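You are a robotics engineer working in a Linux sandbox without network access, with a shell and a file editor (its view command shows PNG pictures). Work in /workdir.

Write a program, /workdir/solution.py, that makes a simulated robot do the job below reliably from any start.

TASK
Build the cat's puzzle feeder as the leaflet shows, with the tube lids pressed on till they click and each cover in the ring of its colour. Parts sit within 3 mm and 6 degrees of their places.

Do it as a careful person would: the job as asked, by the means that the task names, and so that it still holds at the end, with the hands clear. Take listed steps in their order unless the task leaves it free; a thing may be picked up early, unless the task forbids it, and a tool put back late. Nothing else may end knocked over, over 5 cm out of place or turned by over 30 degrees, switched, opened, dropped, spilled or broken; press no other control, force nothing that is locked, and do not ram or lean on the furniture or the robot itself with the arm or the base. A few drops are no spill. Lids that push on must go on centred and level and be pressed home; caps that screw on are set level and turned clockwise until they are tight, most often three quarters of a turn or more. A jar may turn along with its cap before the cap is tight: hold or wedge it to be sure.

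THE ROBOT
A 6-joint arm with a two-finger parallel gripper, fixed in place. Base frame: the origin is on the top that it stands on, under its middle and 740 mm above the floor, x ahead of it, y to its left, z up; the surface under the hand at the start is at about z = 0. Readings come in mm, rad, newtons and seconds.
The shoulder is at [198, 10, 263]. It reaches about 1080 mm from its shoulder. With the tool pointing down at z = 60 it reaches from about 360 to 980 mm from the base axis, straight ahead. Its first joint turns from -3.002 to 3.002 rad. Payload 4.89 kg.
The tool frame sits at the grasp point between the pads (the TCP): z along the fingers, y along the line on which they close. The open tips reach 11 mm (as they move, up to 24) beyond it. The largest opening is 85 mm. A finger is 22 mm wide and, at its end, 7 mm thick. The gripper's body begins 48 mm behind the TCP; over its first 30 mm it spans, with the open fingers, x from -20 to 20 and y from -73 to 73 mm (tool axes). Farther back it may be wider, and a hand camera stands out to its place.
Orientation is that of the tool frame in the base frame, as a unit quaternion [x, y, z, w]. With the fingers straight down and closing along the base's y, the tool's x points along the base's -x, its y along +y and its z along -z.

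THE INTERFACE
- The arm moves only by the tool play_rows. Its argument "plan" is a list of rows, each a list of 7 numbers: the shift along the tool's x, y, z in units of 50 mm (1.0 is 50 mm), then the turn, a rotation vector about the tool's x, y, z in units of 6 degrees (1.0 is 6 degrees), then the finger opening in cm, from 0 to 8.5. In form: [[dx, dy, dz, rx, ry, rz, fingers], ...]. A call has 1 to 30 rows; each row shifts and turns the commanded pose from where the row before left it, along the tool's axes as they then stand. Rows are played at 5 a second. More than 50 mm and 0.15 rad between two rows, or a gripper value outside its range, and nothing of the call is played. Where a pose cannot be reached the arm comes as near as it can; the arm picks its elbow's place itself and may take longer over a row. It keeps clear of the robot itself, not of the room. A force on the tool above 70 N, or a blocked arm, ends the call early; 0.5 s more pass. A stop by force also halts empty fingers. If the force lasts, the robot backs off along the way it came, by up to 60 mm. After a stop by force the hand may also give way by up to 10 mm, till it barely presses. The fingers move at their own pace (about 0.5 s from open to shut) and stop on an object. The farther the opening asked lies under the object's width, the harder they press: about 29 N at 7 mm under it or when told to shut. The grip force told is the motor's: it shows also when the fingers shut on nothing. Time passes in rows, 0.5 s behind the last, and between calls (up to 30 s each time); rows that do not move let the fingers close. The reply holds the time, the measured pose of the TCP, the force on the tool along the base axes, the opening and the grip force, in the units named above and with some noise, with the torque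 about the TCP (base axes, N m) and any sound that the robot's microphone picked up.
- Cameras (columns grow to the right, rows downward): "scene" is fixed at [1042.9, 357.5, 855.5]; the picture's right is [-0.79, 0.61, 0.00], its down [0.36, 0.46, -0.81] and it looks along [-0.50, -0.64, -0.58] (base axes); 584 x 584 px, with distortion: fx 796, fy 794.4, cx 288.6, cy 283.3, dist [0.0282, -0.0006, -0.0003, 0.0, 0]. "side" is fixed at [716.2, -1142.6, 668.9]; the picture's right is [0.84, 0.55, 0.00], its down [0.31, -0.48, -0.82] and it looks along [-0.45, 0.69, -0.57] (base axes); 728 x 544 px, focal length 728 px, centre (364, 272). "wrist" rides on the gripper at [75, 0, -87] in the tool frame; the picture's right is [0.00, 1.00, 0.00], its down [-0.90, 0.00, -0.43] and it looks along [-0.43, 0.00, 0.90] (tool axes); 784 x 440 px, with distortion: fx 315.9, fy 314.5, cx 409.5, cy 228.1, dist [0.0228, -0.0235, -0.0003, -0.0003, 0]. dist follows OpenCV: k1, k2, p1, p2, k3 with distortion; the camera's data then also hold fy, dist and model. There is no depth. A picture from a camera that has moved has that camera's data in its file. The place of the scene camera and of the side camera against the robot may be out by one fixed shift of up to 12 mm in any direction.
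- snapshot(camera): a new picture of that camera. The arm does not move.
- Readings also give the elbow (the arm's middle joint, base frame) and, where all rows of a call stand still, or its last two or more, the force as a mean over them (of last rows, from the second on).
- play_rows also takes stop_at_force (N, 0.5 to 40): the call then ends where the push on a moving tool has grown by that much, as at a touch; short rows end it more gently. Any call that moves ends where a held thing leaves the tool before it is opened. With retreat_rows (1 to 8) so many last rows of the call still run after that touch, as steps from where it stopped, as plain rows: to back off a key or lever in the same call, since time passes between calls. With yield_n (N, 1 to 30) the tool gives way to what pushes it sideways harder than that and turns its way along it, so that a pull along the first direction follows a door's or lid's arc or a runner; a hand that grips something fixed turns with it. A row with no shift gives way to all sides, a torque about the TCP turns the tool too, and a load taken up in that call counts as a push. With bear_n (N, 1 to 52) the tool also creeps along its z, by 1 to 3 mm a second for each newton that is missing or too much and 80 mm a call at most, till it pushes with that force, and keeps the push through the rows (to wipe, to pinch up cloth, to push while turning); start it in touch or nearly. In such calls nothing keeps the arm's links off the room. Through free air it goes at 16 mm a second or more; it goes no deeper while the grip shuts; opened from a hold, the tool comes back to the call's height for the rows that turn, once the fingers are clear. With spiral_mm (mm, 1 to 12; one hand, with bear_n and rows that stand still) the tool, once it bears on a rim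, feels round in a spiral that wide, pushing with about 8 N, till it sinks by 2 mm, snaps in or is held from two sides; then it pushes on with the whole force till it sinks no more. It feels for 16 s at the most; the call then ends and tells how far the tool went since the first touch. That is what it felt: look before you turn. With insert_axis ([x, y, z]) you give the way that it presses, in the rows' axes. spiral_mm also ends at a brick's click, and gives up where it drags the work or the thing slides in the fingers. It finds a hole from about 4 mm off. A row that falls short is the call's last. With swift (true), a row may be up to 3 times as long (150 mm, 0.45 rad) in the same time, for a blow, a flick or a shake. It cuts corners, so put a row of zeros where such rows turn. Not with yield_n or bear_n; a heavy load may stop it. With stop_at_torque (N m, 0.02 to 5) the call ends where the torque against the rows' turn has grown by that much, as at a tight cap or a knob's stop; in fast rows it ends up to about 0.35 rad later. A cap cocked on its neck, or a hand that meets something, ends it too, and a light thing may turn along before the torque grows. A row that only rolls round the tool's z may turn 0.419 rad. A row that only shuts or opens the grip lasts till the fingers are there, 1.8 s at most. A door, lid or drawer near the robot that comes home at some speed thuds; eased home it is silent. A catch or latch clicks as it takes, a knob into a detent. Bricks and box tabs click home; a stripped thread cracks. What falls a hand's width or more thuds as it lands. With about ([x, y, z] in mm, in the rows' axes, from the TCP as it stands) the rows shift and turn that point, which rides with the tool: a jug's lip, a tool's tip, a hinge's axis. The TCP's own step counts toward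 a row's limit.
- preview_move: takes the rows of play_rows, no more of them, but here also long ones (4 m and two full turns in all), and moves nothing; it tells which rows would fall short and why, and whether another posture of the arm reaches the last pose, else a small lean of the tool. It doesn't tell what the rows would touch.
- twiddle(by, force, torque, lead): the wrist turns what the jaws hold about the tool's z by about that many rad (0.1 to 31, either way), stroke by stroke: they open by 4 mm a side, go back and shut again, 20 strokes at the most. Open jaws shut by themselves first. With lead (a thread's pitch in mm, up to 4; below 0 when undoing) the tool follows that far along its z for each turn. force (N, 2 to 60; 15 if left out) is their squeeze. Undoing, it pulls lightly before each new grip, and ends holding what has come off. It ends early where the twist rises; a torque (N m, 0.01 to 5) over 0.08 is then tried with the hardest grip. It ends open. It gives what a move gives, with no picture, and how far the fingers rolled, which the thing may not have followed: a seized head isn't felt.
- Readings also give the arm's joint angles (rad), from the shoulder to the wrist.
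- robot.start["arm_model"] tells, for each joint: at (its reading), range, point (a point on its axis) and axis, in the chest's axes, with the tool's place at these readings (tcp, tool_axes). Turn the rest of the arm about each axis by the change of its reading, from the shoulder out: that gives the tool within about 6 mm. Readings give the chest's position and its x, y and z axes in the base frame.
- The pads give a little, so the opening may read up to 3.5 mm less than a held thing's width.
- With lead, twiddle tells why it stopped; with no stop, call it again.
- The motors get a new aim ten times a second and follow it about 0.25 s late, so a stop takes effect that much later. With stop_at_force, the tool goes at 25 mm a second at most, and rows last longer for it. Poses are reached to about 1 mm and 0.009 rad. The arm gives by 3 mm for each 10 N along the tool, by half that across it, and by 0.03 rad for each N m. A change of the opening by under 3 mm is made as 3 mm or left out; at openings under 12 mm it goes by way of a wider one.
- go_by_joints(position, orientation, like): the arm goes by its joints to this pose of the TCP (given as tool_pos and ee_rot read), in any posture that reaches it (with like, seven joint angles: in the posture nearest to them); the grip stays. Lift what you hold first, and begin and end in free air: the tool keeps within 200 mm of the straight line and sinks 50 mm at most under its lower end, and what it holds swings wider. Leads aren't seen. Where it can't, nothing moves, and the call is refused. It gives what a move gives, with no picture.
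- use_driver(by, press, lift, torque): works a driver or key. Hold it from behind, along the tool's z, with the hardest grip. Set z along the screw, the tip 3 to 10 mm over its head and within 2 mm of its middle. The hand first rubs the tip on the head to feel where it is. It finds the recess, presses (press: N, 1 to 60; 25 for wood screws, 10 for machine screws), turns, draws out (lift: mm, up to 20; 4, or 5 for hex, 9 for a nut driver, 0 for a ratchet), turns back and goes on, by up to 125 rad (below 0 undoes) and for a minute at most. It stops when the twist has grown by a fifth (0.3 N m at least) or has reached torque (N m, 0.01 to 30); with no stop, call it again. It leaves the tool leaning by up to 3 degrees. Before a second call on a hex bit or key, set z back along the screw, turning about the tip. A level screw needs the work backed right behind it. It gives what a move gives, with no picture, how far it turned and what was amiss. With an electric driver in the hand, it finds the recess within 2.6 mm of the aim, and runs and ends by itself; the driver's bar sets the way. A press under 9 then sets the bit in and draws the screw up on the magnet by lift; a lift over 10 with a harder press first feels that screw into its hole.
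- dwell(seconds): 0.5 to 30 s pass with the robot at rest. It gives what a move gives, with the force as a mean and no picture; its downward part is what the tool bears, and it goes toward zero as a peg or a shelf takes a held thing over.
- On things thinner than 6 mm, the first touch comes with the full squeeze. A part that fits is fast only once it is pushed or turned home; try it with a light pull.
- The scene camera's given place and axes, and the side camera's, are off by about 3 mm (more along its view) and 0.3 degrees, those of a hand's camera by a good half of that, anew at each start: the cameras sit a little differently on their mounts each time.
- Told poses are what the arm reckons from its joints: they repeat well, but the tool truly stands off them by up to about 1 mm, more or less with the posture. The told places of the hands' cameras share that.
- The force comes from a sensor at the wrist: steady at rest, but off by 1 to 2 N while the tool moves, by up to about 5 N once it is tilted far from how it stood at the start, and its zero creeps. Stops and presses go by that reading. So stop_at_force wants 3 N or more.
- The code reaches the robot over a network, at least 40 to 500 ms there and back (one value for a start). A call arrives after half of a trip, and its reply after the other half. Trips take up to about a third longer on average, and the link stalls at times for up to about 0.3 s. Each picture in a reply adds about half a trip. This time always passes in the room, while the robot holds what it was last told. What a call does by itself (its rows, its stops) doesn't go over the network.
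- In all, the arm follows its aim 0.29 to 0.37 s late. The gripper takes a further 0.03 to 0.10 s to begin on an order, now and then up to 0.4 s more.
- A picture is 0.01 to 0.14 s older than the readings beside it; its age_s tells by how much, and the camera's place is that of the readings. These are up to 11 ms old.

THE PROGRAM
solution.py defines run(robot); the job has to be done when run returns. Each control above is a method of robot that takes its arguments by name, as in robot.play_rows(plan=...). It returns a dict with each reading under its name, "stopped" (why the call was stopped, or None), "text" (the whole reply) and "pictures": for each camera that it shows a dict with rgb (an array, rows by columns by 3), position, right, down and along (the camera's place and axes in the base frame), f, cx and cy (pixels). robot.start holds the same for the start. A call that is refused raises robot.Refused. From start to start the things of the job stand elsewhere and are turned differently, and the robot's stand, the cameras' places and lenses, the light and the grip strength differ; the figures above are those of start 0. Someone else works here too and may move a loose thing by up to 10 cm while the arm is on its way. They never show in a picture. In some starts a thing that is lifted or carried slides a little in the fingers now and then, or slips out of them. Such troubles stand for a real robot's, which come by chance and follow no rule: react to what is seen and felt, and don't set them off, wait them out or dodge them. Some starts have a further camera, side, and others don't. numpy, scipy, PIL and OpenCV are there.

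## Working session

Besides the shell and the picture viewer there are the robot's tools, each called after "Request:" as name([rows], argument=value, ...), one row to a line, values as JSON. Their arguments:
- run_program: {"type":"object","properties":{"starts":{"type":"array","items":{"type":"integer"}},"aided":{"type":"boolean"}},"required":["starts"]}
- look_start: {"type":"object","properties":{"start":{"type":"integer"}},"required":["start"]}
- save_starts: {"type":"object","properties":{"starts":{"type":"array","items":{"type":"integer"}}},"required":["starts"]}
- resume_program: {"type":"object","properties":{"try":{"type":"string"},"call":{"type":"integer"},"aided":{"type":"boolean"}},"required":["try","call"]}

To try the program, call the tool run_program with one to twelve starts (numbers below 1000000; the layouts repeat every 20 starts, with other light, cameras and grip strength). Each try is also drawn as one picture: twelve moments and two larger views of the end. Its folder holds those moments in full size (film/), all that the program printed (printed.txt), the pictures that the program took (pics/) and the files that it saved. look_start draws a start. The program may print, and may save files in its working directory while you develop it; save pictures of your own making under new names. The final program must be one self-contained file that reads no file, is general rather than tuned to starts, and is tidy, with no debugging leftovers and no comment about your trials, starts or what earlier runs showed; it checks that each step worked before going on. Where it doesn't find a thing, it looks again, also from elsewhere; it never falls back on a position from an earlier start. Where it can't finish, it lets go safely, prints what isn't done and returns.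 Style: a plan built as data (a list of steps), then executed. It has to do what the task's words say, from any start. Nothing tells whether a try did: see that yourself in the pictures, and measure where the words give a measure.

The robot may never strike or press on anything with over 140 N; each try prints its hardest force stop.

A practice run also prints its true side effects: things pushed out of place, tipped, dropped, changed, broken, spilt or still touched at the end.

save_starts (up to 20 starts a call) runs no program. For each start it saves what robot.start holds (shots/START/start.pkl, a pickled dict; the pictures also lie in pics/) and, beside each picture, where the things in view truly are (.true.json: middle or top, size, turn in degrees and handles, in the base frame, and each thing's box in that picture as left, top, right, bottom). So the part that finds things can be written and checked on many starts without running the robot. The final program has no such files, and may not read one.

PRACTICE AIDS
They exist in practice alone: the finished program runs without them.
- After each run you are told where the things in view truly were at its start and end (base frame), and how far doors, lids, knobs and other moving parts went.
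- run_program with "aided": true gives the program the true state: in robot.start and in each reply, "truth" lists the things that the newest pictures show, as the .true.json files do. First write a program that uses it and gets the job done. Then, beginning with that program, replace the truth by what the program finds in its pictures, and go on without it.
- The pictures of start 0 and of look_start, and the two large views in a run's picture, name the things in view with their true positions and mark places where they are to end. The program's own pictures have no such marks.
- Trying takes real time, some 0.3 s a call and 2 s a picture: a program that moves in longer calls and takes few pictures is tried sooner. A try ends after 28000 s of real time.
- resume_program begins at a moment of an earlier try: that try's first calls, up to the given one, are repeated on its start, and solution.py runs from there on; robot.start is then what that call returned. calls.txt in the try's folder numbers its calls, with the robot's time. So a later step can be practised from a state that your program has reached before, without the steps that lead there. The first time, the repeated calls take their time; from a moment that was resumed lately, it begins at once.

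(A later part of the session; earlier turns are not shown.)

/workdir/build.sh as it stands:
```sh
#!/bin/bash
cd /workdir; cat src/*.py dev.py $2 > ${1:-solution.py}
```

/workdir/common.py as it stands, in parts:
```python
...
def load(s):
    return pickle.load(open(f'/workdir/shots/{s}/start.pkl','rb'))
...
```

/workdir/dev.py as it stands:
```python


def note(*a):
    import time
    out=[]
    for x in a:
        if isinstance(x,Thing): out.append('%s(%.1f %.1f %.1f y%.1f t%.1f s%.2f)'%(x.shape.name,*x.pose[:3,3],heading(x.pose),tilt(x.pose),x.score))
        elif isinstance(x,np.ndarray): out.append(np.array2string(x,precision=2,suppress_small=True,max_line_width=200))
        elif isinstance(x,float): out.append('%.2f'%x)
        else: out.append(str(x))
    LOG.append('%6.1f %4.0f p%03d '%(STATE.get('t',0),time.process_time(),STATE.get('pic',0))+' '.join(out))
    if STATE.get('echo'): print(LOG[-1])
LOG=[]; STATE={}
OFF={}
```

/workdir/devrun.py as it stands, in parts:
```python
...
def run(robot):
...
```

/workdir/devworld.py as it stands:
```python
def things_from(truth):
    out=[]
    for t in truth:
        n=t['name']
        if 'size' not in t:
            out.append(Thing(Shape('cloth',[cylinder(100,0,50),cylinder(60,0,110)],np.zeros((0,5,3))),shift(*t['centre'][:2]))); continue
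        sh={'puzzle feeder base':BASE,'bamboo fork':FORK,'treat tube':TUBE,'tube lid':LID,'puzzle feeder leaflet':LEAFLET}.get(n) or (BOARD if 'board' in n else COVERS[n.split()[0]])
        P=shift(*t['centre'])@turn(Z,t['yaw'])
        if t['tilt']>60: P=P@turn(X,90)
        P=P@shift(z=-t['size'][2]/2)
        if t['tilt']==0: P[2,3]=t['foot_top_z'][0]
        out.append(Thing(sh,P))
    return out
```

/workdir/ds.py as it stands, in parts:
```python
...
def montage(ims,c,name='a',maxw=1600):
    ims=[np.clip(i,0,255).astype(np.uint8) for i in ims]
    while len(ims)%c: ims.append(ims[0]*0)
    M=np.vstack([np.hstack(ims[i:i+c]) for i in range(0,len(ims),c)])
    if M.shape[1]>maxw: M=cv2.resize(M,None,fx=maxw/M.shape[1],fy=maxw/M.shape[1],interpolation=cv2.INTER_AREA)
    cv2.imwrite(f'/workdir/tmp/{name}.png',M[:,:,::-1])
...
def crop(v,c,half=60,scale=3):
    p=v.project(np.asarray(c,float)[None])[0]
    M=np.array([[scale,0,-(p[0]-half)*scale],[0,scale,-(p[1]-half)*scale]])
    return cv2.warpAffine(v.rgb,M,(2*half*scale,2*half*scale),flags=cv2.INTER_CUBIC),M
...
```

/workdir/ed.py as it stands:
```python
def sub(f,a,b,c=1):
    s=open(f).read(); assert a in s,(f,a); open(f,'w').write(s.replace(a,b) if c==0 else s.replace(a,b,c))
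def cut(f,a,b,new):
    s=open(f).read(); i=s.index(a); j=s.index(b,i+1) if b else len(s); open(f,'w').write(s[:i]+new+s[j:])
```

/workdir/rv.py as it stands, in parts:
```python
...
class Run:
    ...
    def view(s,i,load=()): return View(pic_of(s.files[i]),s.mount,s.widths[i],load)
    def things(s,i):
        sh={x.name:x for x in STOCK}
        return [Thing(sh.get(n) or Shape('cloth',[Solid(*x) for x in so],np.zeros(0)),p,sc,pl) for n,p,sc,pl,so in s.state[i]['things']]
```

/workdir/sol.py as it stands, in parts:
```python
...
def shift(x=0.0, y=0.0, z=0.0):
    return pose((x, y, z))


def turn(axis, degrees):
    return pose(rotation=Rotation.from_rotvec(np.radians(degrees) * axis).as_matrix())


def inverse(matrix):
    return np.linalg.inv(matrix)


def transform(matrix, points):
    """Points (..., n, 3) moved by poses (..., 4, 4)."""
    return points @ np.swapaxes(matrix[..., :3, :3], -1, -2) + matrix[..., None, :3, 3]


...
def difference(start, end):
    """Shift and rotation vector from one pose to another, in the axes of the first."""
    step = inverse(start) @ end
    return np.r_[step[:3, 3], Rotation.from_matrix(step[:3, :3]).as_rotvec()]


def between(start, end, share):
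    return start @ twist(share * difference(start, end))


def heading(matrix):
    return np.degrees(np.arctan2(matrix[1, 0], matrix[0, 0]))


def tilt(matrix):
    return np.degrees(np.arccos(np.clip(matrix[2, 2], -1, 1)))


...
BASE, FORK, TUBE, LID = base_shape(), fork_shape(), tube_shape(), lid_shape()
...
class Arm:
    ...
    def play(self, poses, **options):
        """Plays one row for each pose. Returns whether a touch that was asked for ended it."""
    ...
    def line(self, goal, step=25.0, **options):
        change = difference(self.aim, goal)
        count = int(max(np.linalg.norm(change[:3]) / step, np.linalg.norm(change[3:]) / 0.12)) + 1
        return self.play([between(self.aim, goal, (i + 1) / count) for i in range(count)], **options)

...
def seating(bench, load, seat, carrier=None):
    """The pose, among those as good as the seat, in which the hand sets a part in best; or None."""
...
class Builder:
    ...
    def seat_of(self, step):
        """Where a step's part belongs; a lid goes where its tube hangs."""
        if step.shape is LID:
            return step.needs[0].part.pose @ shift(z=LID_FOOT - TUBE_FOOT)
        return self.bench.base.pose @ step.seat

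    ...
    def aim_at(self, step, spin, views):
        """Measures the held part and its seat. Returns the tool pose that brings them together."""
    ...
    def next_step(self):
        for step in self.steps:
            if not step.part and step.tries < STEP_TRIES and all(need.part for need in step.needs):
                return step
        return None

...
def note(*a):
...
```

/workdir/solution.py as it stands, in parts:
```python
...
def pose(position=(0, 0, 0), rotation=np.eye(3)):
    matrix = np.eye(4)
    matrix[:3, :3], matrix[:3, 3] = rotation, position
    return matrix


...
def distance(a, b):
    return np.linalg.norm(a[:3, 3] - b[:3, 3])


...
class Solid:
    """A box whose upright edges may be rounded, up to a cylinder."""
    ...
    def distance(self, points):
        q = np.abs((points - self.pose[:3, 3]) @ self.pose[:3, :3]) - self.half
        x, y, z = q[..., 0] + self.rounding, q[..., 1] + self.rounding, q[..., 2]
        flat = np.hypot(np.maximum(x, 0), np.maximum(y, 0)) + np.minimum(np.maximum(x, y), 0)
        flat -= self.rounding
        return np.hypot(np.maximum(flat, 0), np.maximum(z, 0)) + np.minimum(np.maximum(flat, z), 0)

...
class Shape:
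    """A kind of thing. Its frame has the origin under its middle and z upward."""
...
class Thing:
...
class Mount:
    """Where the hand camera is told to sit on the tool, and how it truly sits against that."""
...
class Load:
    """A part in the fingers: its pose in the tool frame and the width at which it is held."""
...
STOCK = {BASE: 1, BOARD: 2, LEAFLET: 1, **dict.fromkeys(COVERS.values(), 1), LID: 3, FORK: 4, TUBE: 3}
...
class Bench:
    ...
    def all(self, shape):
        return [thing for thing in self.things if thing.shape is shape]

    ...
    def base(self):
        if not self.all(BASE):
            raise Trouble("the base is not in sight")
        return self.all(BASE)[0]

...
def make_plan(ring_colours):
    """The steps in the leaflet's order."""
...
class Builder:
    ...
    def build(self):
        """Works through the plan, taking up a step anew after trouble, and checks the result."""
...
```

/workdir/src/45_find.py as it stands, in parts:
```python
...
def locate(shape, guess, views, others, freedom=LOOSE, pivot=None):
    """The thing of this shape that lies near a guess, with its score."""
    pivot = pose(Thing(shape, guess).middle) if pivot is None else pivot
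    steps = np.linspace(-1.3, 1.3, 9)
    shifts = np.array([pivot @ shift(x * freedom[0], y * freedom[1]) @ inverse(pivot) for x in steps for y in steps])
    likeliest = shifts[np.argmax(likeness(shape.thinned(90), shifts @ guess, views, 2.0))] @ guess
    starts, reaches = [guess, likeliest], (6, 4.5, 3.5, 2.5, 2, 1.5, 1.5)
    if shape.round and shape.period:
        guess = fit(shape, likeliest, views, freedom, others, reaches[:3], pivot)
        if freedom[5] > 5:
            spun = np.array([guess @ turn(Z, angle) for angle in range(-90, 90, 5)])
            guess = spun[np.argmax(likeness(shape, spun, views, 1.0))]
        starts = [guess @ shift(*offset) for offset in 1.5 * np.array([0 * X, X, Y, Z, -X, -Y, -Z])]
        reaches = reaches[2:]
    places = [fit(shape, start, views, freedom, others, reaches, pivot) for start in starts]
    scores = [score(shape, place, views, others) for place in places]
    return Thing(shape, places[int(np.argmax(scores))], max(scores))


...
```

```bash
cd /workdir; grep -v "measure\|confirms\|in hand\|found" runs/014_start0/log.txt | sed -n '1,400p' | awk '/STEP tube 3/{p=1} p' | cut -c1-190 | head -120
```

```text
 385.6   64 p057 STEP tube 3 1
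 395.0   65 p059 grip tube(307.8 -116.0 6.3 y-89.9 t0.0 s0.63) lean 0.01 rel 0.00 hold [ 0.    0.   78.38]
 402.7   65 p059 closed 38.10 [-0.19  1.86  0.27]
 421.9   66 p062 lower [ 0.19  0.03 -0.19] False [-1.1  0.   0.5]
 430.3   67 p064 in seat tube 3 [-1.13 -0.59 -0.62] 0.01 -0.45
 430.3   67 p064 STEP lid 1 1
 442.1   68 p066 grip lid(526.7 -248.7 -0.3 y-0.0 t0.0 s0.86) lean 0.00 rel 0.00 hold [ 0.    0.   24.19]
 449.6   68 p066 closed 43.50 [-0.08 -0.64 -0.47]
 466.9   69 p069 lower [ 0.13  0.08 -0.58] False [-0.4 -0.6  1.4]
 477.6   69 p069 push [ 0.03 -0.39 -0.15] [-0.9  0.8  4.6] False
 478.7   69 p069 push [-0.07  0.31 -0.35] [-0.9 -0.5  6.6] False
 479.9   69 p069 push [-0.07 -0.09 -1.35] [-0.8  0.1  7.3] True
 488.0   70 p071 in seat lid 1 [ 0.31  0.6  -1.27] 0.00 0.00
 488.0   70 p071 STEP lid 2 1
 498.4   71 p073 grip lid(432.8 -183.2 11.2 y0.0 t0.0 s0.85) lean 0.00 rel 0.00 hold [ 0.    0.   24.19]
 506.6   71 p073 closed 42.30 [-0.06 -0.21 -0.41]
 523.6   72 p076 lower [-0.6  -0.03  2.25] False [-0.7  0.1  1.1]
 524.8   72 p076 push [-0.2   0.17  2.15] [-2.   0.1  5. ] False
 525.9   72 p076 push [-0.2  -0.53  2.05] [-1.6  0.6  7.4] False
 527.1   72 p076 push [ 0.2  -0.53  1.95] [-2.4  0.7 11.8] False
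 528.3   72 p076 push [ 0.1  -0.43  1.85] [-2.5  0.5 14.1] False
 529.5   72 p076 push [-0.1  -0.63  1.75] [-2.3  0.7 18.8] False
 541.2   72 p076 push [0.02 0.05 0.19] [-1.1  0.2  2.8] False
 542.4   72 p076 push [ 0.02 -0.35 -0.01] [-1.2  0.4  6.6] False
 543.5   72 p076 push [-0.38 -0.35 -0.01] [-0.2  0.5  9.7] False
 544.7   72 p076 push [ 0.22 -0.55 -0.21] [-1.6  0.5 14.4] False
 545.8   72 p076 push [ 0.22 -0.35 -0.31] [-1.1 -0.2 15.8] False
 547.0   72 p076 push [-0.18 -0.05 -0.41] [-0.5 -0.2 20.9] False
 548.2   72 p076 push [ 0.22 -0.35 -0.71] [-1.2  0.5 23.1] False
 549.3   72 p076 push [ 0.32  0.05 -0.81] [-0.8 -0.1 27.6] False
 551.1   72 p076 push [ 0.32 -0.55 -0.61] [-0.4  1.2 30.3] False
 552.3   72 p076 push [ 0.22 -0.15 -0.71] [-0.1  0.2 34.2] False
 553.4   72 p076 push [ 0.52 -0.25 -0.81] [-1.5  1.  36.8] False
 554.6   72 p076 push [ 0.02 -0.45 -0.91] [-0.2  1.1 41.1] False
 555.8   72 p076 push [ 0.02 -0.55 -1.01] [-0.1  1.6 43. ] False
 556.9   72 p076 push [-0.18  0.15 -1.11] [ 0.2  0.2 47.7] False
 558.1   72 p076 push [-0.18 -0.35 -1.21] [-0.5  1.8 50.1] False
 559.2   72 p076 push [-0.08 -0.15 -1.11] [-0.5  1.7 54. ] False
 568.3   72 p078 in seat lid 2 [0.29 1.07 2.41] 12.68 0.00
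 580.7   73 p081 in seat lid 2 [0.35 0.84 2.5 ] 13.53 0.00
 580.7   73 p081 TROUBLE lid 2 does not sit right
 580.7   73 p081 STEP lid 2 2
 592.9   74 p083 grip lid(307.3 -507.4 125.3 y29.1 t11.8 s0.73) lean 11.81 rel 0.00 hold [ 0.   -0.   24.19]
 600.2   74 p083 closed 44.10 [0.31 0.27 0.39]
 602.2   74 p084 stage at [ 540. -500.    0.] 0.00
 612.1   75 p085 set down 0.29
 623.9   76 p087 grip lid(537.7 -500.9 -0.5 y45.4 t0.0 s0.86) lean 0.00 rel 0.00 hold [ 0.   -0.   24.19]
 631.2   76 p087 closed 44.10 [ 0.29  0.32 -0.61]
 646.9   77 p090 lower [ 0.43 -0.64  5.45] False [-0.3  0.   0.3]
 648.1   77 p090 push [-0.47 -0.24  4.55] [-0.1 -0.1  0.2] False
 649.3   77 p090 push [0.33 0.46 3.55] [-0.6 -0.1  3.3] False
 650.5   77 p090 push [0.33 0.26 3.05] [-0.6 -0.1  4.6] False
 651.6   77 p090 push [-0.17 -0.34  1.05] [-0.4  0.   2.8] False
 652.8   77 p090 push [-0.27 -0.44  0.85] [-0.5  0.3  7.3] False
 654.0   77 p090 push [ 0.13 -0.14  0.85] [-1.1  0.   9.3] False
 655.2   77 p090 push [-0.17  0.16  0.75] [-1.7 -0.1 13.3] False
 656.3   77 p090 push [ 0.03 -0.14  0.15] [-2.3  0.4 15. ] False
 657.5   77 p090 push [ 0.03 -0.44 -2.05] [-2.4  0.7 15.8] False
 658.6   77 p090 push [-0.17  0.06 -3.95] [-2.2 -0.1 16.3] False
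 659.8   77 p090 push [-0.07  0.16 -5.65] [-1.5 -0.2 14.9] False
 661.0   77 p090 push [ 0.13 -0.14 -7.45] [-1.8  0.1 15.6] False
 662.1   77 p090 push [-0.07  0.16 -8.15] [-1.6 -0.1 15.3] False
 663.3   77 p090 push [ 0.33 -0.14 -9.75] [-2.2  0.4 15.5] False
 664.5   77 p090 push [ -0.17  -0.44 -11.35] [-1.5  0.1 15.4] False
 665.6   77 p090 push [  0.33   0.56 -12.55] [-1.9 -0.2 15. ] False
 675.5   77 p090 push [-0.09  0.94 16.89] [-1.  -0.2  4. ] False
 676.7   77 p090 push [-0.19 -0.06 16.69] [-1.3  0.8  6.8] False
 677.8   77 p090 push [ 0.21 -0.16 16.39] [-2.   0.8 11.4] False
 679.0   77 p090 push [ 0.01  0.04 16.19] [-1.7  0.4 13.3] False
 680.1   77 p090 push [ 0.41 -0.26 16.09] [-2.1  0.9 15.8] False
 681.3   77 p090 push [ 0.21 -0.36 15.89] [-2.7  1.3 20.3] False
 683.4   77 p090 push [-0.59 -0.36 14.39] [-3.   0.7 20.7] False
 686.0   77 p090 push [-1.79  1.44  8.99] [-5.2 -0.2 13.4] False
 687.9   77 p090 push [-0.29  0.54  5.49] [-7.8  1.2 11.6] False
 689.0   77 p090 push [-0.39 -0.16  4.49] [-10.1   1.4  12.8] False
 690.8   77 p090 push [-0.59 -0.46  2.19] [-11.7   0.9  10.8] False
 692.0   77 p090 push [-0.49 -0.36  1.29] [-13.3   0.2  12.1] False
 693.1   77 p090 push [ 0.11  0.74 -1.11] [-11.8  -0.8   8.8] False
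 694.3   77 p090 push [ 1.31  0.64 -4.81] [-6.4 -0.4  5. ] False
 695.4   77 p090 push [ 0.01  0.04 -6.61] [-6.7  0.2  5.5] False
 696.6   77 p090 push [-0.49 -0.16 -8.11] [-7.   0.9  6.2] False
 697.8   77 p090 push [ 0.21 -0.06 -9.71] [-8.8  0.4  6.7] False
 699.0   77 p090 push [ -0.19   0.24 -11.41] [-7.7 -0.3  6.3] False
 700.1   77 p090 push [ -0.09   0.04 -12.61] [-8.9  0.   7.4] False
 701.3   77 p090 push [  0.01  -0.06 -14.01] [-9.9  0.7  8.2] False
 702.5   77 p090 push [ -0.29  -0.06 -14.71] [-10.2   1.2   8.7] False
 711.4   77 p092 in seat lid 2 [ 2.71 -1.18  5.34] 12.49 0.00
 731.4   78 p095 in seat lid 2 [-0.82 -0.94  2.4 ] 9.83 0.00
 731.4   78 p095 TROUBLE lid 2 does not sit right
 731.4   78 p095 STEP lid 2 3
 742.1   79 p097 grip lid(314.0 -507.9 123.0 y75.4 t0.0 s0.69) lean 0.00 rel 0.00 hold [ 0.   -0.   24.19]
 749.7   79 p097 closed 43.50 [0.06 0.48 0.41]
 766.9   80 p100 lower [ 0.   -0.64 -0.61] False [-0.3 -1.   1. ]
 777.5   80 p100 push [ 0.03 -0.4   0.04] [-0.7  0.8  4.1] False
 778.6   80 p100 push [-0.37 -0.2  -0.06] [-0.2  0.7  6.5] False
 779.8   80 p100 push [ 0.33 -0.2  -0.26] [-0.6  0.3 11. ] False
 780.9   80 p100 push [ 0.03 -0.4  -0.46] [ 0.1  0.3 13.4] False
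 782.1   80 p100 push [ 0.33 -0.1  -0.56] [-0.6 -0.1 15.4] False
 783.2   80 p100 push [ 0.73  0.   -1.46] [-0.7  0.6 18.4] True
 791.2   81 p102 in seat lid 2 [ 0.51 -0.12 -2.09] 0.00 0.00
 791.2   81 p102 STEP lid 3 1
 808.9   81 p104 grip lid(409.2 -68.8 8.1 y-1.7 t21.5 s0.84) lean 21.46 rel 0.00 hold [ 0.   -0.   24.19]
 816.1   81 p104 closed 43.50 [ 0.65 -0.35 -0.71]
 818.0   81 p105 stage at [ 560. -100.    0.] 0.00
 828.4   82 p106 set down -0.40
 840.2   82 p108 grip lid(559.8 -101.2 -0.0 y-15.2 t0.0 s0.85) lean 0.00 rel 0.00 hold [ 0.   -0.   24.19]
 847.5   82 p108 closed 43.50 [ 0.59 -1.02 -0.64]
 864.6   83 p111 lower [ 0.58 -0.6   4.12] False [ 0.  -0.2  1.3]
 865.8   83 p111 push [ 0.08 -0.2   4.02] [ 0.6 -0.6  5.1] False
 867.0   83 p111 push [-0.22 -0.1   4.02] [ 1.2 -0.3  7.1] False
 868.1   83 p111 push [ 0.38 -0.8   3.62] [ 0.9  0.6 10.8] False
 869.4   83 p111 push [-0.02 -0.    3.72] [ 0.9 -0.4 13.7] False
 870.6   83 p111 push [ 0.08 -0.    2.12] [ 1.8 -1.  13.6] False
 871.7   83 p111 push [ 0.48 -0.3   0.82] [ 1.7 -0.5 14.8] False
 872.9   83 p111 push [ 0.08 -0.5  -0.28] [ 3.8 -0.7 16.3] False
 874.0   83 p111 push [ 0.08 -0.2  -0.38] [ 3.4 -1.1 20.3] False
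 885.1   83 p111 push [ 0.19 -0.04  3.98] [-1.6  0.   4.5] False
 886.3   83 p111 push [ 0.19 -0.44  3.78] [-1.7  0.1  7.7] False
 887.5   83 p111 push [-0.01 -0.14  3.78] [-1.2  0.5  9.5] False
 888.6   84 p111 push [0.09 0.06 3.58] [-1.5  0.7 14. ] False
```

```bash
cd /workdir; ls runs/014_start0 runs/014_start0/film; cat rv.py; cat ds.py; cat t12.py
```

```text
runs/014_start0:
calls.pkl
calls.txt
film
film.png
log.txt
pics
printed.txt
solution.py
state.pkl
widths.pkl

runs/014_start0/film:
00_0s.png
01_24s.png
02_100s.png
03_126s.png
04_170s.png
05_247s.png
06_311s.png
07_433s.png
08_537s.png
09_664s.png
10_913s.png
11_967s.png
from ds import *
import json,re,os
def run_dir(n,s): return glob.glob(f'/workdir/runs/{n:03d}_start{s}')[0]
def pic_of(f):
    j=json.load(open(f[:-4]+'.json')); j=j.get('camera',j) if isinstance(j.get('camera'),dict) else j
    j['rgb']=cv2.imread(f)[:,:,::-1]; return j
class Run:
    def __init__(s,n,st):
        s.d=run_dir(n,st); s.files=sorted(glob.glob(s.d+'/pics/*_wrist.png'),key=lambda f:int(os.path.basename(f).split('_')[0]))
        s.widths=[85]+pickle.load(open(s.d+'/widths.pkl','rb'))
        s.state=[None]+pickle.load(open(s.d+'/state.pkl','rb')) if os.path.exists(s.d+'/state.pkl') else None
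        from common import load
        if s.state: s.mount=Mount(*s.state[-1]['mount'])
        else:
            st0=load(st); tool=pose(st0['tool_pos'],Rotation.from_quat(st0['ee_rot']).as_matrix())
            s.mount=Mount(inverse(tool)@camera_pose(pic_of(s.files[0])))
            l=[l for l in open(s.d+'/log.txt') if ' mount ' in l][0]
            a,b=[np.array(x.split(),float) for x in re.findall(r'\[(.*?)\]',l)]
            s.mount.error=twist(np.r_[a,np.radians(b)])
            s.mount.balance=balance([s.view(i) for i in range(1,10)])
    def view(s,i,load=()): return View(pic_of(s.files[i]),s.mount,s.widths[i],load)
    def things(s,i):
        sh={x.name:x for x in STOCK}
        return [Thing(sh.get(n) or Shape('cloth',[Solid(*x) for x in so],np.zeros(0)),p,sc,pl) for n,p,sc,pl,so in s.state[i]['things']]
import pickle, glob, numpy as np, cv2
def dataset(s):
    f=sorted(glob.glob(f'/workdir/runs/*_start{s}/data.pkl'))[0]
    return pickle.load(open(f,'rb'))
STARTS=[1,2,5,7,9,10,12,13,17]
def montage(ims,c,name='a',maxw=1600):
    ims=[np.clip(i,0,255).astype(np.uint8) for i in ims]
    while len(ims)%c: ims.append(ims[0]*0)
    M=np.vstack([np.hstack(ims[i:i+c]) for i in range(0,len(ims),c)])
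    if M.shape[1]>maxw: M=cv2.resize(M,None,fx=maxw/M.shape[1],fy=maxw/M.shape[1],interpolation=cv2.INTER_AREA)
    cv2.imwrite(f'/workdir/tmp/{name}.png',M[:,:,::-1])
import sol
from sol import *
exec(open('/workdir/devworld.py').read())
def views_of(D,mount=None):
    st=D['start']
    if mount is None:
        tool=pose(st['tool_pos'],Rotation.from_quat(st['ee_rot']).as_matrix())
        mount=Mount(inverse(tool)@camera_pose(st['pictures']['wrist']))
    V=[]
    for l in D['log']:
        v=View(l['pic'],mount,l['last']['grip_width']); v.tag=l['tag']; V.append(v)
    return V,mount
def crop(v,c,half=60,scale=3):
    p=v.project(np.asarray(c,float)[None])[0]
    M=np.array([[scale,0,-(p[0]-half)*scale],[0,scale,-(p[1]-half)*scale]])
    return cv2.warpAffine(v.rgb,M,(2*half*scale,2*half*scale),flags=cv2.INTER_CUBIC),M
def overlay(im,M,v,shape,P,col=(0,255,255)):
    eye=transform(inverse(P),v.camera[None,:3,3])
    pts,al,seen=shape.outline(eye)
    px=v.project(transform(P,pts[0][seen[0]]))
    px=px@M[:,:2].T+M[:,2]
    im=np.clip(im,0,255).astype(np.uint8).copy()
    for x,y in px:
        if 0<=x<im.shape[1] and 0<=y<im.shape[0]: cv2.circle(im,(int(x*16),int(y*16)),14,col,-1,cv2.LINE_AA,4)
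    return im
np.set_printoptions(precision=2,suppress=True,linewidth=170)
def calibrated(s):
    D=dataset(s); V,m=views_of(D); T=things_from(D['truth'])
    b=[t for t in T if t.shape is BASE][0]
    others=[x for t in T if t is not b for x in t.solids]
    b.pose=fit(BASE,b.pose,V,(10,10,.1,.05,.05,5),others,reaches=(5,4,3,3,2,2,1.5,1.5,1.5),mount=m)
    return D,V,m,T
def middle(t):
    c=transform(t.pose,t.shape.hull); return (c.max(0)+c.min(0))/2
from rv import *
import sys
r=Run(int(sys.argv[1]),int(sys.argv[2])); sh={x.name:x for x in STOCK}
for i,s in enumerate(r.state):
    if not s or not s['truth'] or i<16: continue
    T=r.things(i); b=[t for t in T if t.shape is BASE][0]
    tb=[t for t in s['truth'] if 'base' in t['name']]
    line='p%03d'%i
    if tb: line+=' base est-true %s'%(b.middle-tb[0]['centre'])
    if s['hold']:
        n,h=s['hold']; th=Thing(sh[n],s['tool']@h)
        t=min(s['truth'],key=lambda t:np.linalg.norm(th.middle-t['centre']))
        d=th.middle-t['centre']
        line+=' %s est-true %s tool %s tilt %s/%.1f'%(n,d,s['tool'][:3,:3].T@d,t.get('tilt'),tilt(th.pose))
        print(line)
```

```bash
cd /workdir; export OMP_NUM_THREADS=1 OPENBLAS_NUM_THREADS=1; ./build.sh sol.py; cat > t15.py <<'E'
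from rv import *
import sys
r=Run(int(sys.argv[1]),int(sys.argv[2])); idx=[int(x) for x in sys.argv[3].split(',')]
ims=[]
for i in idx:
    v=r.view(i); s=r.state[i]; T=r.things(i); b=[t for t in T if t.shape is BASE][0]
    c=transform(b.pose,np.array([[float(sys.argv[4]) if len(sys.argv)>4 else 0,40,122.]]))[0]
    im,M=crop(v,c,half=100,scale=2); im=np.clip(im,0,255).astype(np.uint8).copy()
    cv2.putText(im,'p%d'%i,(5,20),0,0.7,(255,0,0),2); ims.append(im)
    print(i,[(t['name'],t['centre'],t.get('tilt')) for t in s['truth'] if t['centre'][2]>80 and ('lid' in t['name'] or 'tube' in t['name'])])
montage(ims,4)
E
python3 t15.py 14 0 75,76,77,78,79,80,81,90
```

```text
75 [('treat tube', [307.0, -568.0, 93.0], 0), ('treat tube', [308.0, -507.0, 93.0], 0), ('treat tube', [308.0, -445.0, 93.0], 0), ('tube lid', [307.0, -568.0, 128.0], 0), ('tube lid', [307.0, -507.0, 179.0], 0)]
76 [('treat tube', [307.0, -568.0, 93.0], 0), ('treat tube', [308.0, -507.0, 93.0], 0), ('treat tube', [308.0, -445.0, 93.0], 0), ('tube lid', [307.0, -568.0, 128.0], 0), ('tube lid', [308.0, -508.0, 151.0], 0)]
77 [('treat tube', [308.0, -568.0, 93.0], 0), ('treat tube', [307.0, -507.0, 93.0], 0), ('treat tube', [307.0, -445.0, 93.0], 0), ('tube lid', [308.0, -568.0, 128.0], 0), ('tube lid', [309.0, -507.0, 133.0], 15)]
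78 [('treat tube', [308.0, -568.0, 93.0], 0), ('treat tube', [307.0, -507.0, 93.0], 0), ('treat tube', [307.0, -445.0, 93.0], 0), ('tube lid', [308.0, -568.0, 128.0], 0), ('tube lid', [309.0, -507.0, 133.0], 15)]
79 [('treat tube', [308.0, -568.0, 93.0], 0), ('treat tube', [307.0, -507.0, 93.0], 0), ('treat tube', [307.0, -445.0, 93.0], 0), ('tube lid', [308.0, -568.0, 128.0], 0), ('tube lid', [309.0, -507.0, 133.0], 15)]
80 [('treat tube', [308.0, -568.0, 93.0], 0), ('treat tube', [307.0, -507.0, 93.0], 0), ('treat tube', [307.0, -445.0, 93.0], 0), ('tube lid', [308.0, -568.0, 128.0], 0), ('tube lid', [309.0, -507.0, 133.0], 15)]
81 [('treat tube', [308.0, -568.0, 93.0], 0), ('treat tube', [307.0, -507.0, 93.0], 0), ('treat tube', [307.0, -445.0, 93.0], 0), ('tube lid', [308.0, -568.0, 128.0], 0), ('tube lid', [309.0, -507.0, 133.0], 15)]
90 [('treat tube', [308.0, -568.0, 93.0], 0), ('treat tube', [307.0, -507.0, 93.0], 0), ('treat tube', [307.0, -445.0, 93.0], 0), ('tube lid', [308.0, -568.0, 128.0], 0), ('tube lid', [306.0, -509.0, 154.0], 6)]
```

View /workdir/tmp/a.png

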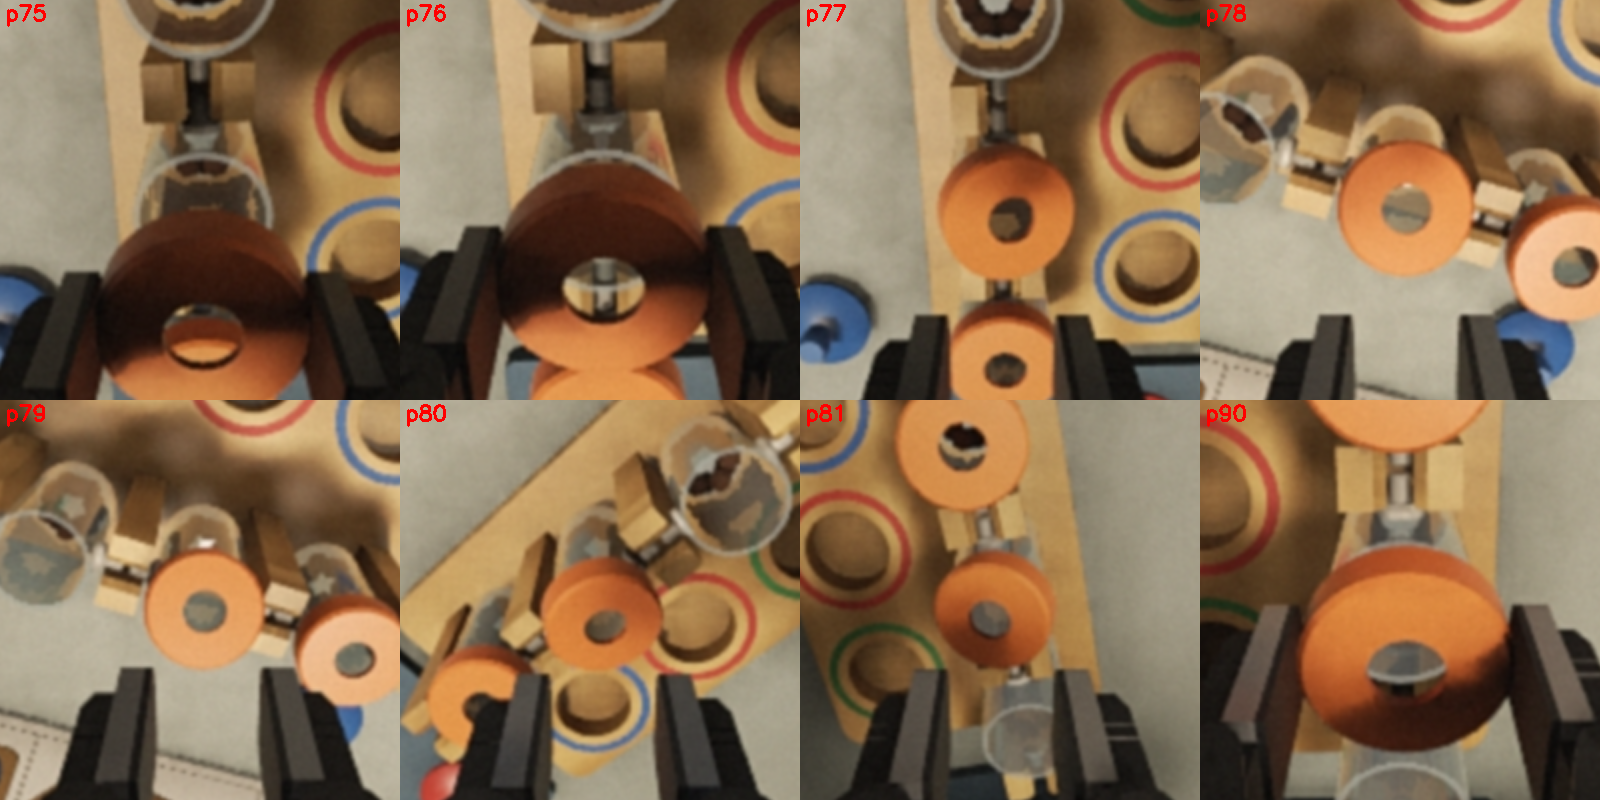

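```bash
cd /workdir; python3 -c "
import cv2,numpy as np
ims=[cv2.imread('runs/014_start0/film/'+f) for f in ('08_537s.png','09_664s.png','10_913s.png','11_967s.png')]
print([i.shape for i in ims])
cv2.imwrite('tmp/a.png',np.vstack([np.hstack(ims[:2]),np.hstack(ims[2:])]))
"; grep -n "" runs/014_start0/calls.txt | sed -n '1,3p'; awk '$0 ~ /4[23][0-9]\.[0-9]/' runs/014_start0/calls.txt | cut -c1-160 | head -30
```

```text
[(400, 640, 3), (400, 640, 3), (400, 640, 3), (400, 640, 3)]
1:1 1.5 s play_rows
2:2 5.9 s play_rows
3:3 6.2 s snapshot
183 421.9 s play_rows
184 423.3 s play_rows
185 425.3 s play_rows
186 426.6 s play_rows
187 426.9 s snapshot
188 430.3 s play_rows
189 430.6 s snapshot
190 433.3 s play_rows
191 436.7 s play_rows
192 437.0 s snapshot
```

View /workdir/tmp/a.png

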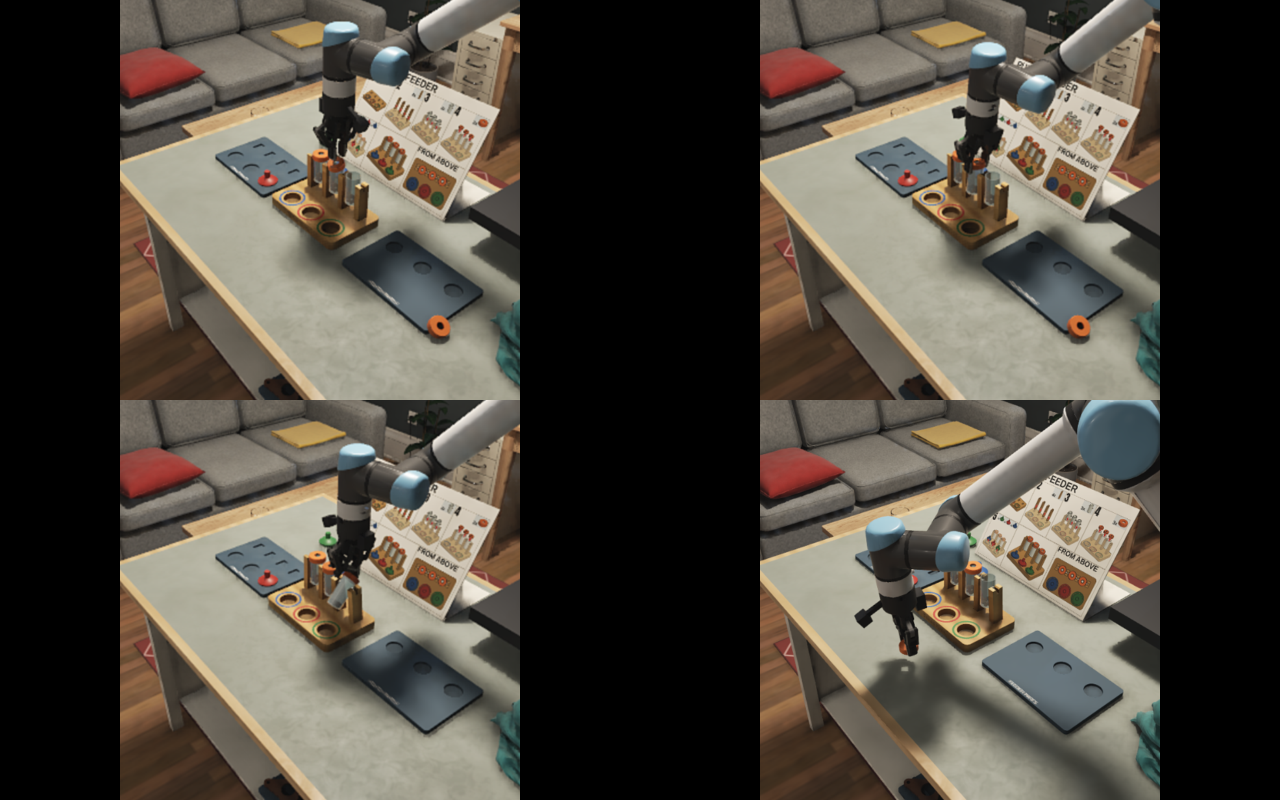

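```bash
cd /workdir; cat build.sh; cat > mkres.py <<'E'
"""mkres.py N START PIC script.py : builds solution.py that restores the state at picture PIC of a run"""
import sys,glob,pickle,base64,subprocess,re
n,s,pic=map(int,sys.argv[1:4]); d=glob.glob(f'runs/{n:03d}_start{s}')[0]
st=pickle.load(open(d+'/state.pkl','rb'))[pic-1]; st.pop('truth',None)
calls=[l.split() for l in open(d+'/calls.txt')]
call=[int(c[0]) for c in calls if c[-1]=='snapshot' or 'snapshot' in c][pic-1]
from common import load
s0=pickle.load(open(d+'/model.pkl','rb')) if glob.glob(d+'/model.pkl') else load(s)
st['start']={k:s0[k] for k in ('arm_model','chest position')}
st['width']=pickle.load(open(d+'/widths.pkl','rb'))[pic-1]
blob=base64.b64encode(pickle.dumps(st)).decode()
open('tmp/res.py','w').write(f'BLOB={blob!r}\n'+open('devres.py').read()+open(sys.argv[4]).read())
subprocess.run('cat devrun.py tmp/res.py > tmp/res2.py; ./build.sh solution.py tmp/res2.py',shell=True)
print('try',d.split('/')[-1],'call',call)
E
cat > devres.py <<'E'
import pickle,base64
def restore(robot):
    st=pickle.loads(base64.b64decode(BLOB))
    r=dict(robot.dwell(seconds=0.5)); r.update(st['start']); r['pictures']=robot.r.snapshot(camera='wrist')['pictures']
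    robot.start=r; b=Builder(robot); a=b.arm
    a.mount=Mount(*st['mount']); a.aim=st['aim']; sh={x.name:x for x in STOCK}
    b.bench.things=[Thing(sh.get(n) or Shape('cloth',[Solid(*x) for x in so],np.zeros(0)),p,sc,pl) for n,p,sc,pl,so in st['things']]
    b.bench.surveys=1
    a.opening=st.get('opening',st['width'])
    b.steps=make_plan(st.get('rings',('green','red','blue')))
    for s in b.steps:
        for t in b.bench.all(s.shape):
            if t.placed and distance(t.pose,b.bench.base.pose@s.seat)<10: s.part=t
    if st['hold']:
        n,h=st['hold']; t=[t for t in b.bench.all(sh[n]) if not t.placed]
        t=t[st['held']] if 'held' in st else max(t,key=lambda t:t.score*0+LASTGRIP(t))
        w=min((p[0] for p in sh[n].pinches),key=lambda w:abs(w-st['width']))
        a.load=Load(t,h,w); a.opening=w-9
    return b
def LASTGRIP(t): return 0
E
grep -n "lid 1\|lid 2" runs/014_start0/log.txt | head -3; sed -n '/STEP lid 1/,/STEP lid 2/p' runs/014_start0/log.txt | cut -c1-200
```

```text
#!/bin/bash
cd /workdir; cat src/*.py dev.py $2 > ${1:-solution.py}
120: 430.3   67 p064 STEP lid 1 1
137: 488.0   70 p071 in seat lid 1 [ 0.31  0.6  -1.27] 0.00 0.00
138: 488.0   70 p071 STEP lid 2 1
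 430.3   67 p064 STEP lid 1 1
 442.1   68 p066 measure lid(526.7 -249.1 -0.5 y-0.0 t0.6 s0.84) lid(526.7 -248.7 -0.3 y-0.0 t0.0 s0.86) 2
 442.1   68 p066 confirms 0.90 1.00
 442.1   68 p066 measure lid(432.7 -182.2 12.8 y0.0 t0.0 s0.81) lid(433.0 -183.4 12.5 y0.0 t0.0 s0.80) 2
 442.1   68 p066 grip lid(526.7 -248.7 -0.3 y-0.0 t0.0 s0.86) lean 0.00 rel 0.00 hold [ 0.    0.   24.19]
 449.6   68 p066 closed 43.50 [-0.08 -0.64 -0.47]
 451.5   69 p067 in hand 0.63 0.62  change [ 0.85 -0.57 -0.  ] [ 0.02 -0.    0.01] apart [0.39 0.75 0.94] [ 1.32 -0.39 -0.  ]
 457.4   69 p068 in hand 0.58 0.56  change [-0.05 -0.02 -0.  ] [ 0. -0.  0.] apart [0.35 0.57 0.76] [ 0.75 -0.55  0.  ]
 457.4   69 p068 measure tube(307.4 -569.3 53.8 y-89.6 t0.0 s0.52) tube(307.1 -568.7 53.8 y-89.6 t0.0 s0.50) 1
 461.5   69 p069 in hand 0.60 0.60  change [ 0.06  0.03 -0.  ] [-0.  0. -0.] apart [0.3  0.57 0.78] [ 0.96 -0.46 -0.  ]
 461.5   69 p069 measure tube(307.1 -568.7 53.8 y-89.6 t0.0 s0.50) tube(307.0 -568.2 55.3 y-89.7 t0.0 s0.56) 2
 466.9   69 p069 lower [ 0.13  0.08 -0.58] False [-0.4 -0.6  1.4]
 477.6   69 p069 push [ 0.03 -0.39 -0.15] [-0.9  0.8  4.6] False
 478.7   69 p069 push [-0.07  0.31 -0.35] [-0.9 -0.5  6.6] False
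 479.9   69 p069 push [-0.07 -0.09 -1.35] [-0.8  0.1  7.3] True
 488.0   70 p071 measure base(347.1 -506.2 -0.1 y90.5 t0.1 s0.81) base(346.9 -506.3 -0.1 y90.5 t0.1 s0.76) 2
 488.0   70 p071 measure lid(307.0 -568.2 123.3 y30.4 t0.0 s0.86) lid(307.3 -568.6 122.0 y30.4 t0.0 s0.68) 2
 488.0   70 p071 in seat lid 1 [ 0.31  0.6  -1.27] 0.00 0.00
 488.0   70 p071 STEP lid 2 1
```

```bash
cd /workdir; export OMP_NUM_THREADS=1 OPENBLAS_NUM_THREADS=1; python3 - <<'E'
from ed import *
sub('src/45_find.py',"starts = [guess @ shift(*offset) for offset in 1.5 * np.array([0 * X, X, Y, Z, -X, -Y, -Z])]",
"offsets = np.minimum(freedom[:3], 1.5) * np.array([0 * X, X, Y, Z, -X, -Y, -Z])\n        starts = [guess @ shift(*offset) for offset in offsets]")
E
cat > x3.py <<'E'
def _run(robot):
    b=restore(robot); arm=b.arm; step=b.next_step(); load=arm.load
    tube=step.needs[0].part; tube.pose[2,3]=54
    seat=seating(b.bench,load,b.seat_of(step),True); spin=inverse(b.seat_of(step))@seat; views=[]
    tool=b.aim_at(step,spin,views); arm.line(shift(z=22)@tool,5); tool=b.aim_at(step,spin,views)
    foot=tool@load.hold; rimf=pose(foot[:3,3]+10.5*Z)@turn(Z,heading(tool))
    note('tool',tool[:3,3],heading(tool),tube)
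    def at(u,z,th,e): return rimf@shift(e[0],e[1]+u,z)@turn(X,-th)@inverse(rimf)@shift(z=10.5)@tool
    PATH={'straight':[(0,6,0),(0,-9.5,0)],
          'hook':[(3,8,12),(3,1.5,12),(-2,1.5,12),(-2,0,9),(-2,-1.5,2),(-1.5,-3.5,0),(0,-6,0),(0,-9.5,0)]}
    tests=[('hook',e) for e in [(0,0),(1,0),(-1,0),(0,1),(0,-1),(1.5,1.5),(-1.5,1.5),(1.5,-1.5),(-1.5,-1.5),(2,0),(-2,0),(0,2),(0,-2)]]
    tests+=[('straight',e) for e in [(0,0),(.5,0),(-.5,0),(0,.5),(0,-.5),(1,0),(-1,0),(0,1),(0,-1)]]
    for name,e in tests:
        P=[at(*p,e) for p in PATH[name]]
        arm.line(shift(z=8)@P[0],6); arm.line(P[0],4)
        fix=shift(*(P[0]-arm.tool)[:2,3])
        rows=[]
        for a,c in zip(P,P[1:]):
            n=max(int(np.linalg.norm(difference(a,c)[:3])/1.3),int(np.linalg.norm(difference(a,c)[3:])/0.04),1)
            rows+=[fix@between(a,c,(i+1)/n) for i in range(n)]
        t=arm.play(rows,stop_at_force=3.5)
        d=(inverse(rimf)@arm.tool-inverse(rimf)@tool)[:3,3]
        f=np.array(arm.reading['ft_force'])
        tr=robot.snapshot(camera='wrist')['truth']
        tt=[(x['centre'],x.get('tilt')) for x in tr if np.linalg.norm(np.array(x['centre'][:2])-foot[:2,3])<25 and ('lid' in x['name'] or 'tube' in x['name'])]
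        note(name,e,'touch' if t else 'FREE','end',d,'lean',180-tilt(arm.tool),f,arm.clicked,tt)
        if arm.clicked: break
        arm.line(shift(z=20)@tool@shift(0,0,0) if False else shift(z=20)@arm.aim,3)
E
python3 mkres.py 14 0 68 x3.py
```

```text
try 014_start0 call 202
```

Request:
resume_program(try="014_start0", call=202, aided=true)

```text
start 0: the program ran to its end; ended at 670 s after 115 calls; force stops 0; side effects: cat lid0 is still touched; picture: runs/015_start0/film.png
truly, at the start (base frame, mm): puzzle feeder base middle [348.0, -506.0, 12.0], turned 90.0 degrees; bamboo fork middle [214.0, -865.0, 58.0], turned -177.0 degrees; bamboo fork middle [305.0, -815.0, 64.0], turned 90.0 degrees; bamboo fork middle [305.0, -755.0, 64.0], turned 90.0 degrees; bamboo fork middle [476.0, -652.0, 58.0], turned -85.0 degrees; treat tube middle [308.0, -292.0, 45.0], turned 90.0 degrees; treat tube middle [308.0, -204.0, 45.0], turned 90.0 degrees; treat tube middle [308.0, -116.0, 45.0], turned 90.0 degrees; blue well cover middle [203.0, -622.0, 20.0], turned -134.0 degrees; red well cover middle [389.0, -700.0, 26.0], turned 90.0 degrees; green well cover middle [118.0, -774.0, 20.0], turned -55.0 degrees; tube lid middle [527.0, -248.0, 7.0], turned 96.0 degrees; tube lid middle [433.0, -183.0, 19.0], turned -166.0 degrees; tube lid middle [410.0, -66.0, 15.0], turned -100.0 degrees; puzzle feeder leaflet middle [43.0, -506.0, 133.0], turned 91.0 degrees; feeder tube board middle [346.0, -204.0, 6.0], turned 90.0 degrees
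truly, at the end (base frame, mm): puzzle feeder base middle [348.0, -506.0, 12.0], turned 90.0 degrees; bamboo fork middle [307.0, -413.0, 64.0], turned -90.0 degrees; bamboo fork middle [307.0, -475.0, 64.0], turned 90.0 degrees; bamboo fork middle [308.0, -600.0, 64.0], turned 90.0 degrees; bamboo fork middle [308.0, -537.0, 64.0], turned -90.0 degrees; treat tube middle [308.0, -567.0, 93.0], turned 90.0 degrees; treat tube middle [307.0, -506.0, 93.0], turned 90.0 degrees; treat tube middle [308.0, -445.0, 93.0], turned 90.0 degrees; blue well cover middle [203.0, -622.0, 20.0], turned -134.0 degrees; red well cover middle [389.0, -700.0, 26.0], turned 90.0 degrees; green well cover middle [118.0, -774.0, 20.0], turned -55.0 degrees; tube lid middle [309.0, -569.0, 154.0], turned 132.0 degrees; tube lid middle [433.0, -183.0, 19.0], turned -166.0 degrees; tube lid middle [410.0, -66.0, 15.0], turned -100.0 degrees; feeder fork board middle [345.0, -785.0, 6.0], turned 90.0 degrees; puzzle feeder leaflet middle [43.0, -506.0, 133.0], turned 91.0 degrees
```

```bash
cd /workdir; cut -c1-220 runs/015_start0/log.txt
```

```text
 459.2    1 p001 in hand 0.56 0.55  change [-0.03 -0.02 -0.  ] [-0.01  0.    0.  ] apart [0.31 0.5  0.7 ] [ 0.56 -0.44  0.  ]
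 459.2    1 p001 measure tube(307.4 -569.3 54.0 y-89.6 t0.0 s0.52) tube(307.3 -568.8 54.0 y-89.5 t0.0 s0.48) 1
 462.8    1 p002 in hand 0.60 0.59  change [ 0.06  0.03 -0.  ] [-0.01  0.   -0.  ] apart [0.25 0.47 0.7 ] [ 0.66 -0.28 -0.  ]
 462.8    2 p002 measure tube(307.3 -568.8 54.0 y-89.5 t0.0 s0.48) tube(307.3 -568.8 54.0 y-89.5 t0.0 s0.55) 2
 462.8    2 p002 tool [ 307.83 -569.77  146.68] 90.48 tube(307.3 -568.8 54.0 y-89.5 t0.0 s0.55)
 470.8    2 p003 hook (0, 0) FREE end [-0.13 -0.17  0.62] lean 0.51 [-1.   0.2  0.9] False [([308.0, -569.0, 93.0], 0), ([308.0, -569.0, 130.0], 0)]
 480.7    2 p004 hook (1, 0) FREE end [1.48 0.32 0.82] lean 0.36 [-1.  -0.3 -0.5] False [([308.0, -568.0, 93.0], 1), ([308.0, -568.0, 130.0], 0)]
 490.6    2 p005 hook (-1, 0) FREE end [-1.12  0.14  1.02] lean 0.26 [ 0.5 -0.1  0.3] False [([308.0, -570.0, 93.0], 0), ([308.0, -570.0, 130.0], 0)]
 500.8    2 p006 hook (0, 1) touch end [-0.61  1.94  4.02] lean 0.26 [-0.6  0.4  1.3] False [([315.0, -570.0, 94.0], 14), ([306.0, -570.0, 133.0], 0)]
 510.9    2 p007 hook (0, -1) FREE end [ 0.17 -0.47  0.92] lean 0.49 [-0.3 -0.4  0.4] False [([308.0, -569.0, 93.0], 0), ([308.0, -569.0, 130.0], 0)]
 521.1    2 p008 hook (1.5, 1.5) touch end [1.49 1.32 4.72] lean 0.49 [ 0.7 -0.8  0.9] False [([297.0, -568.0, 94.0], 16), ([307.0, -568.0, 134.0], 1)]
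 530.5    2 p009 hook (-1.5, 1.5) touch end [-1.83  0.05  8.62] lean 0.90 [-0.9 -0.2 -0.8] False [([308.0, -568.0, 93.0], 0), ([308.0, -571.0, 138.0], 4)]
 540.5    2 p010 hook (1.5, -1.5) FREE end [ 1.86 -1.49  1.42] lean 0.26 [-0.9 -0.3  1.5] False [([309.0, -567.0, 93.0], 1), ([309.0, -567.0, 130.0], 4)]
 550.3    2 p011 hook (-1.5, -1.5) touch end [-1.65 -2.46  8.32] lean 0.65 [-0.9 -0.1  0. ] False [([309.0, -568.0, 93.0], 2), ([311.0, -571.0, 137.0], 7)]
 560.3    2 p012 hook (2, 0) FREE end [2.38 0.11 1.92] lean 0.65 [-0.3  0.5  2. ] False [([307.0, -566.0, 93.0], 1), ([308.0, -566.0, 131.0], 7)]
 569.5    2 p013 hook (-2, 0) touch end [-2.04 -1.15  7.92] lean 0.81 [-0.4  0.1  1.3] False [([309.0, -567.0, 93.0], 1), ([309.0, -571.0, 137.0], 7)]
 579.3    2 p014 hook (0, 2) touch end [0.09 1.53 6.32] lean 0.16 [-0.3  0.   0.2] False [([304.0, -567.0, 93.0], 4), ([306.0, -569.0, 136.0], 11)]
 589.3    2 p015 hook (0, -2) touch end [-0.34 -2.17  5.12] lean 0.47 [-0.9  0.2 -0.6] False [([308.0, -568.0, 93.0], 3), ([310.0, -569.0, 134.0], 14)]
 597.9    2 p016 straight (0, 0) touch end [-0.63 -0.66  4.32] lean 0.47 [-0.5 -0.4  0.2] False [([304.0, -568.0, 93.0], 8), ([309.0, -569.0, 133.0], 15)]
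 606.7    2 p017 straight (0.5, 0) touch end [-0.33 -0.27  3.52] lean 0.47 [-0.2  0.1  0.7] False [([307.0, -567.0, 93.0], 2), ([308.0, -569.0, 133.0], 15)]
 614.9    2 p018 straight (-0.5, 0) touch end [-0.42  0.13  5.72] lean 0.47 [ 0.2 -0.1  1.7] False [([307.0, -567.0, 93.0], 2), ([308.0, -569.0, 135.0], 15)]
 623.5    2 p019 straight (0, 0.5) touch end [-0.43  0.03  3.62] lean 0.47 [-0.6  0.1  1. ] False [([306.0, -568.0, 93.0], 2), ([308.0, -569.0, 133.0], 16)]
 632.1    2 p020 straight (0, -0.5) touch end [-0.53 -0.57  4.42] lean 0.36 [-0.6 -0.3  0.5] False [([314.0, -567.0, 94.0], 9), ([309.0, -569.0, 134.0], 16)]
 641.0    2 p021 straight (1, 0) touch end [ 0.17 -0.37  3.32] lean 0.47 [-0.1  0.1  0.9] False [([307.0, -567.0, 93.0], 2), ([308.0, -569.0, 133.0], 16)]
 649.4    2 p022 straight (-1, 0) touch end [-1.52  0.14  6.32] lean 0.36 [-0.7 -0.4  1.3] False [([309.0, -567.0, 93.0], 2), ([308.0, -570.0, 136.0], 16)]
 658.3    2 p023 straight (0, 1) touch end [-0.72  0.64  4.32] lean 0.47 [-0.5  0.9  0.6] False [([303.0, -567.0, 93.0], 8), ([307.0, -570.0, 134.0], 17)]
 666.9    2 p024 straight (0, -1) touch end [-0.53 -0.97  4.62] lean 0.36 [-1.4 -0.7  0.2] False [([314.0, -567.0, 94.0], 10), ([309.0, -569.0, 134.0], 17)]
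 669.8    2 p024 END
```

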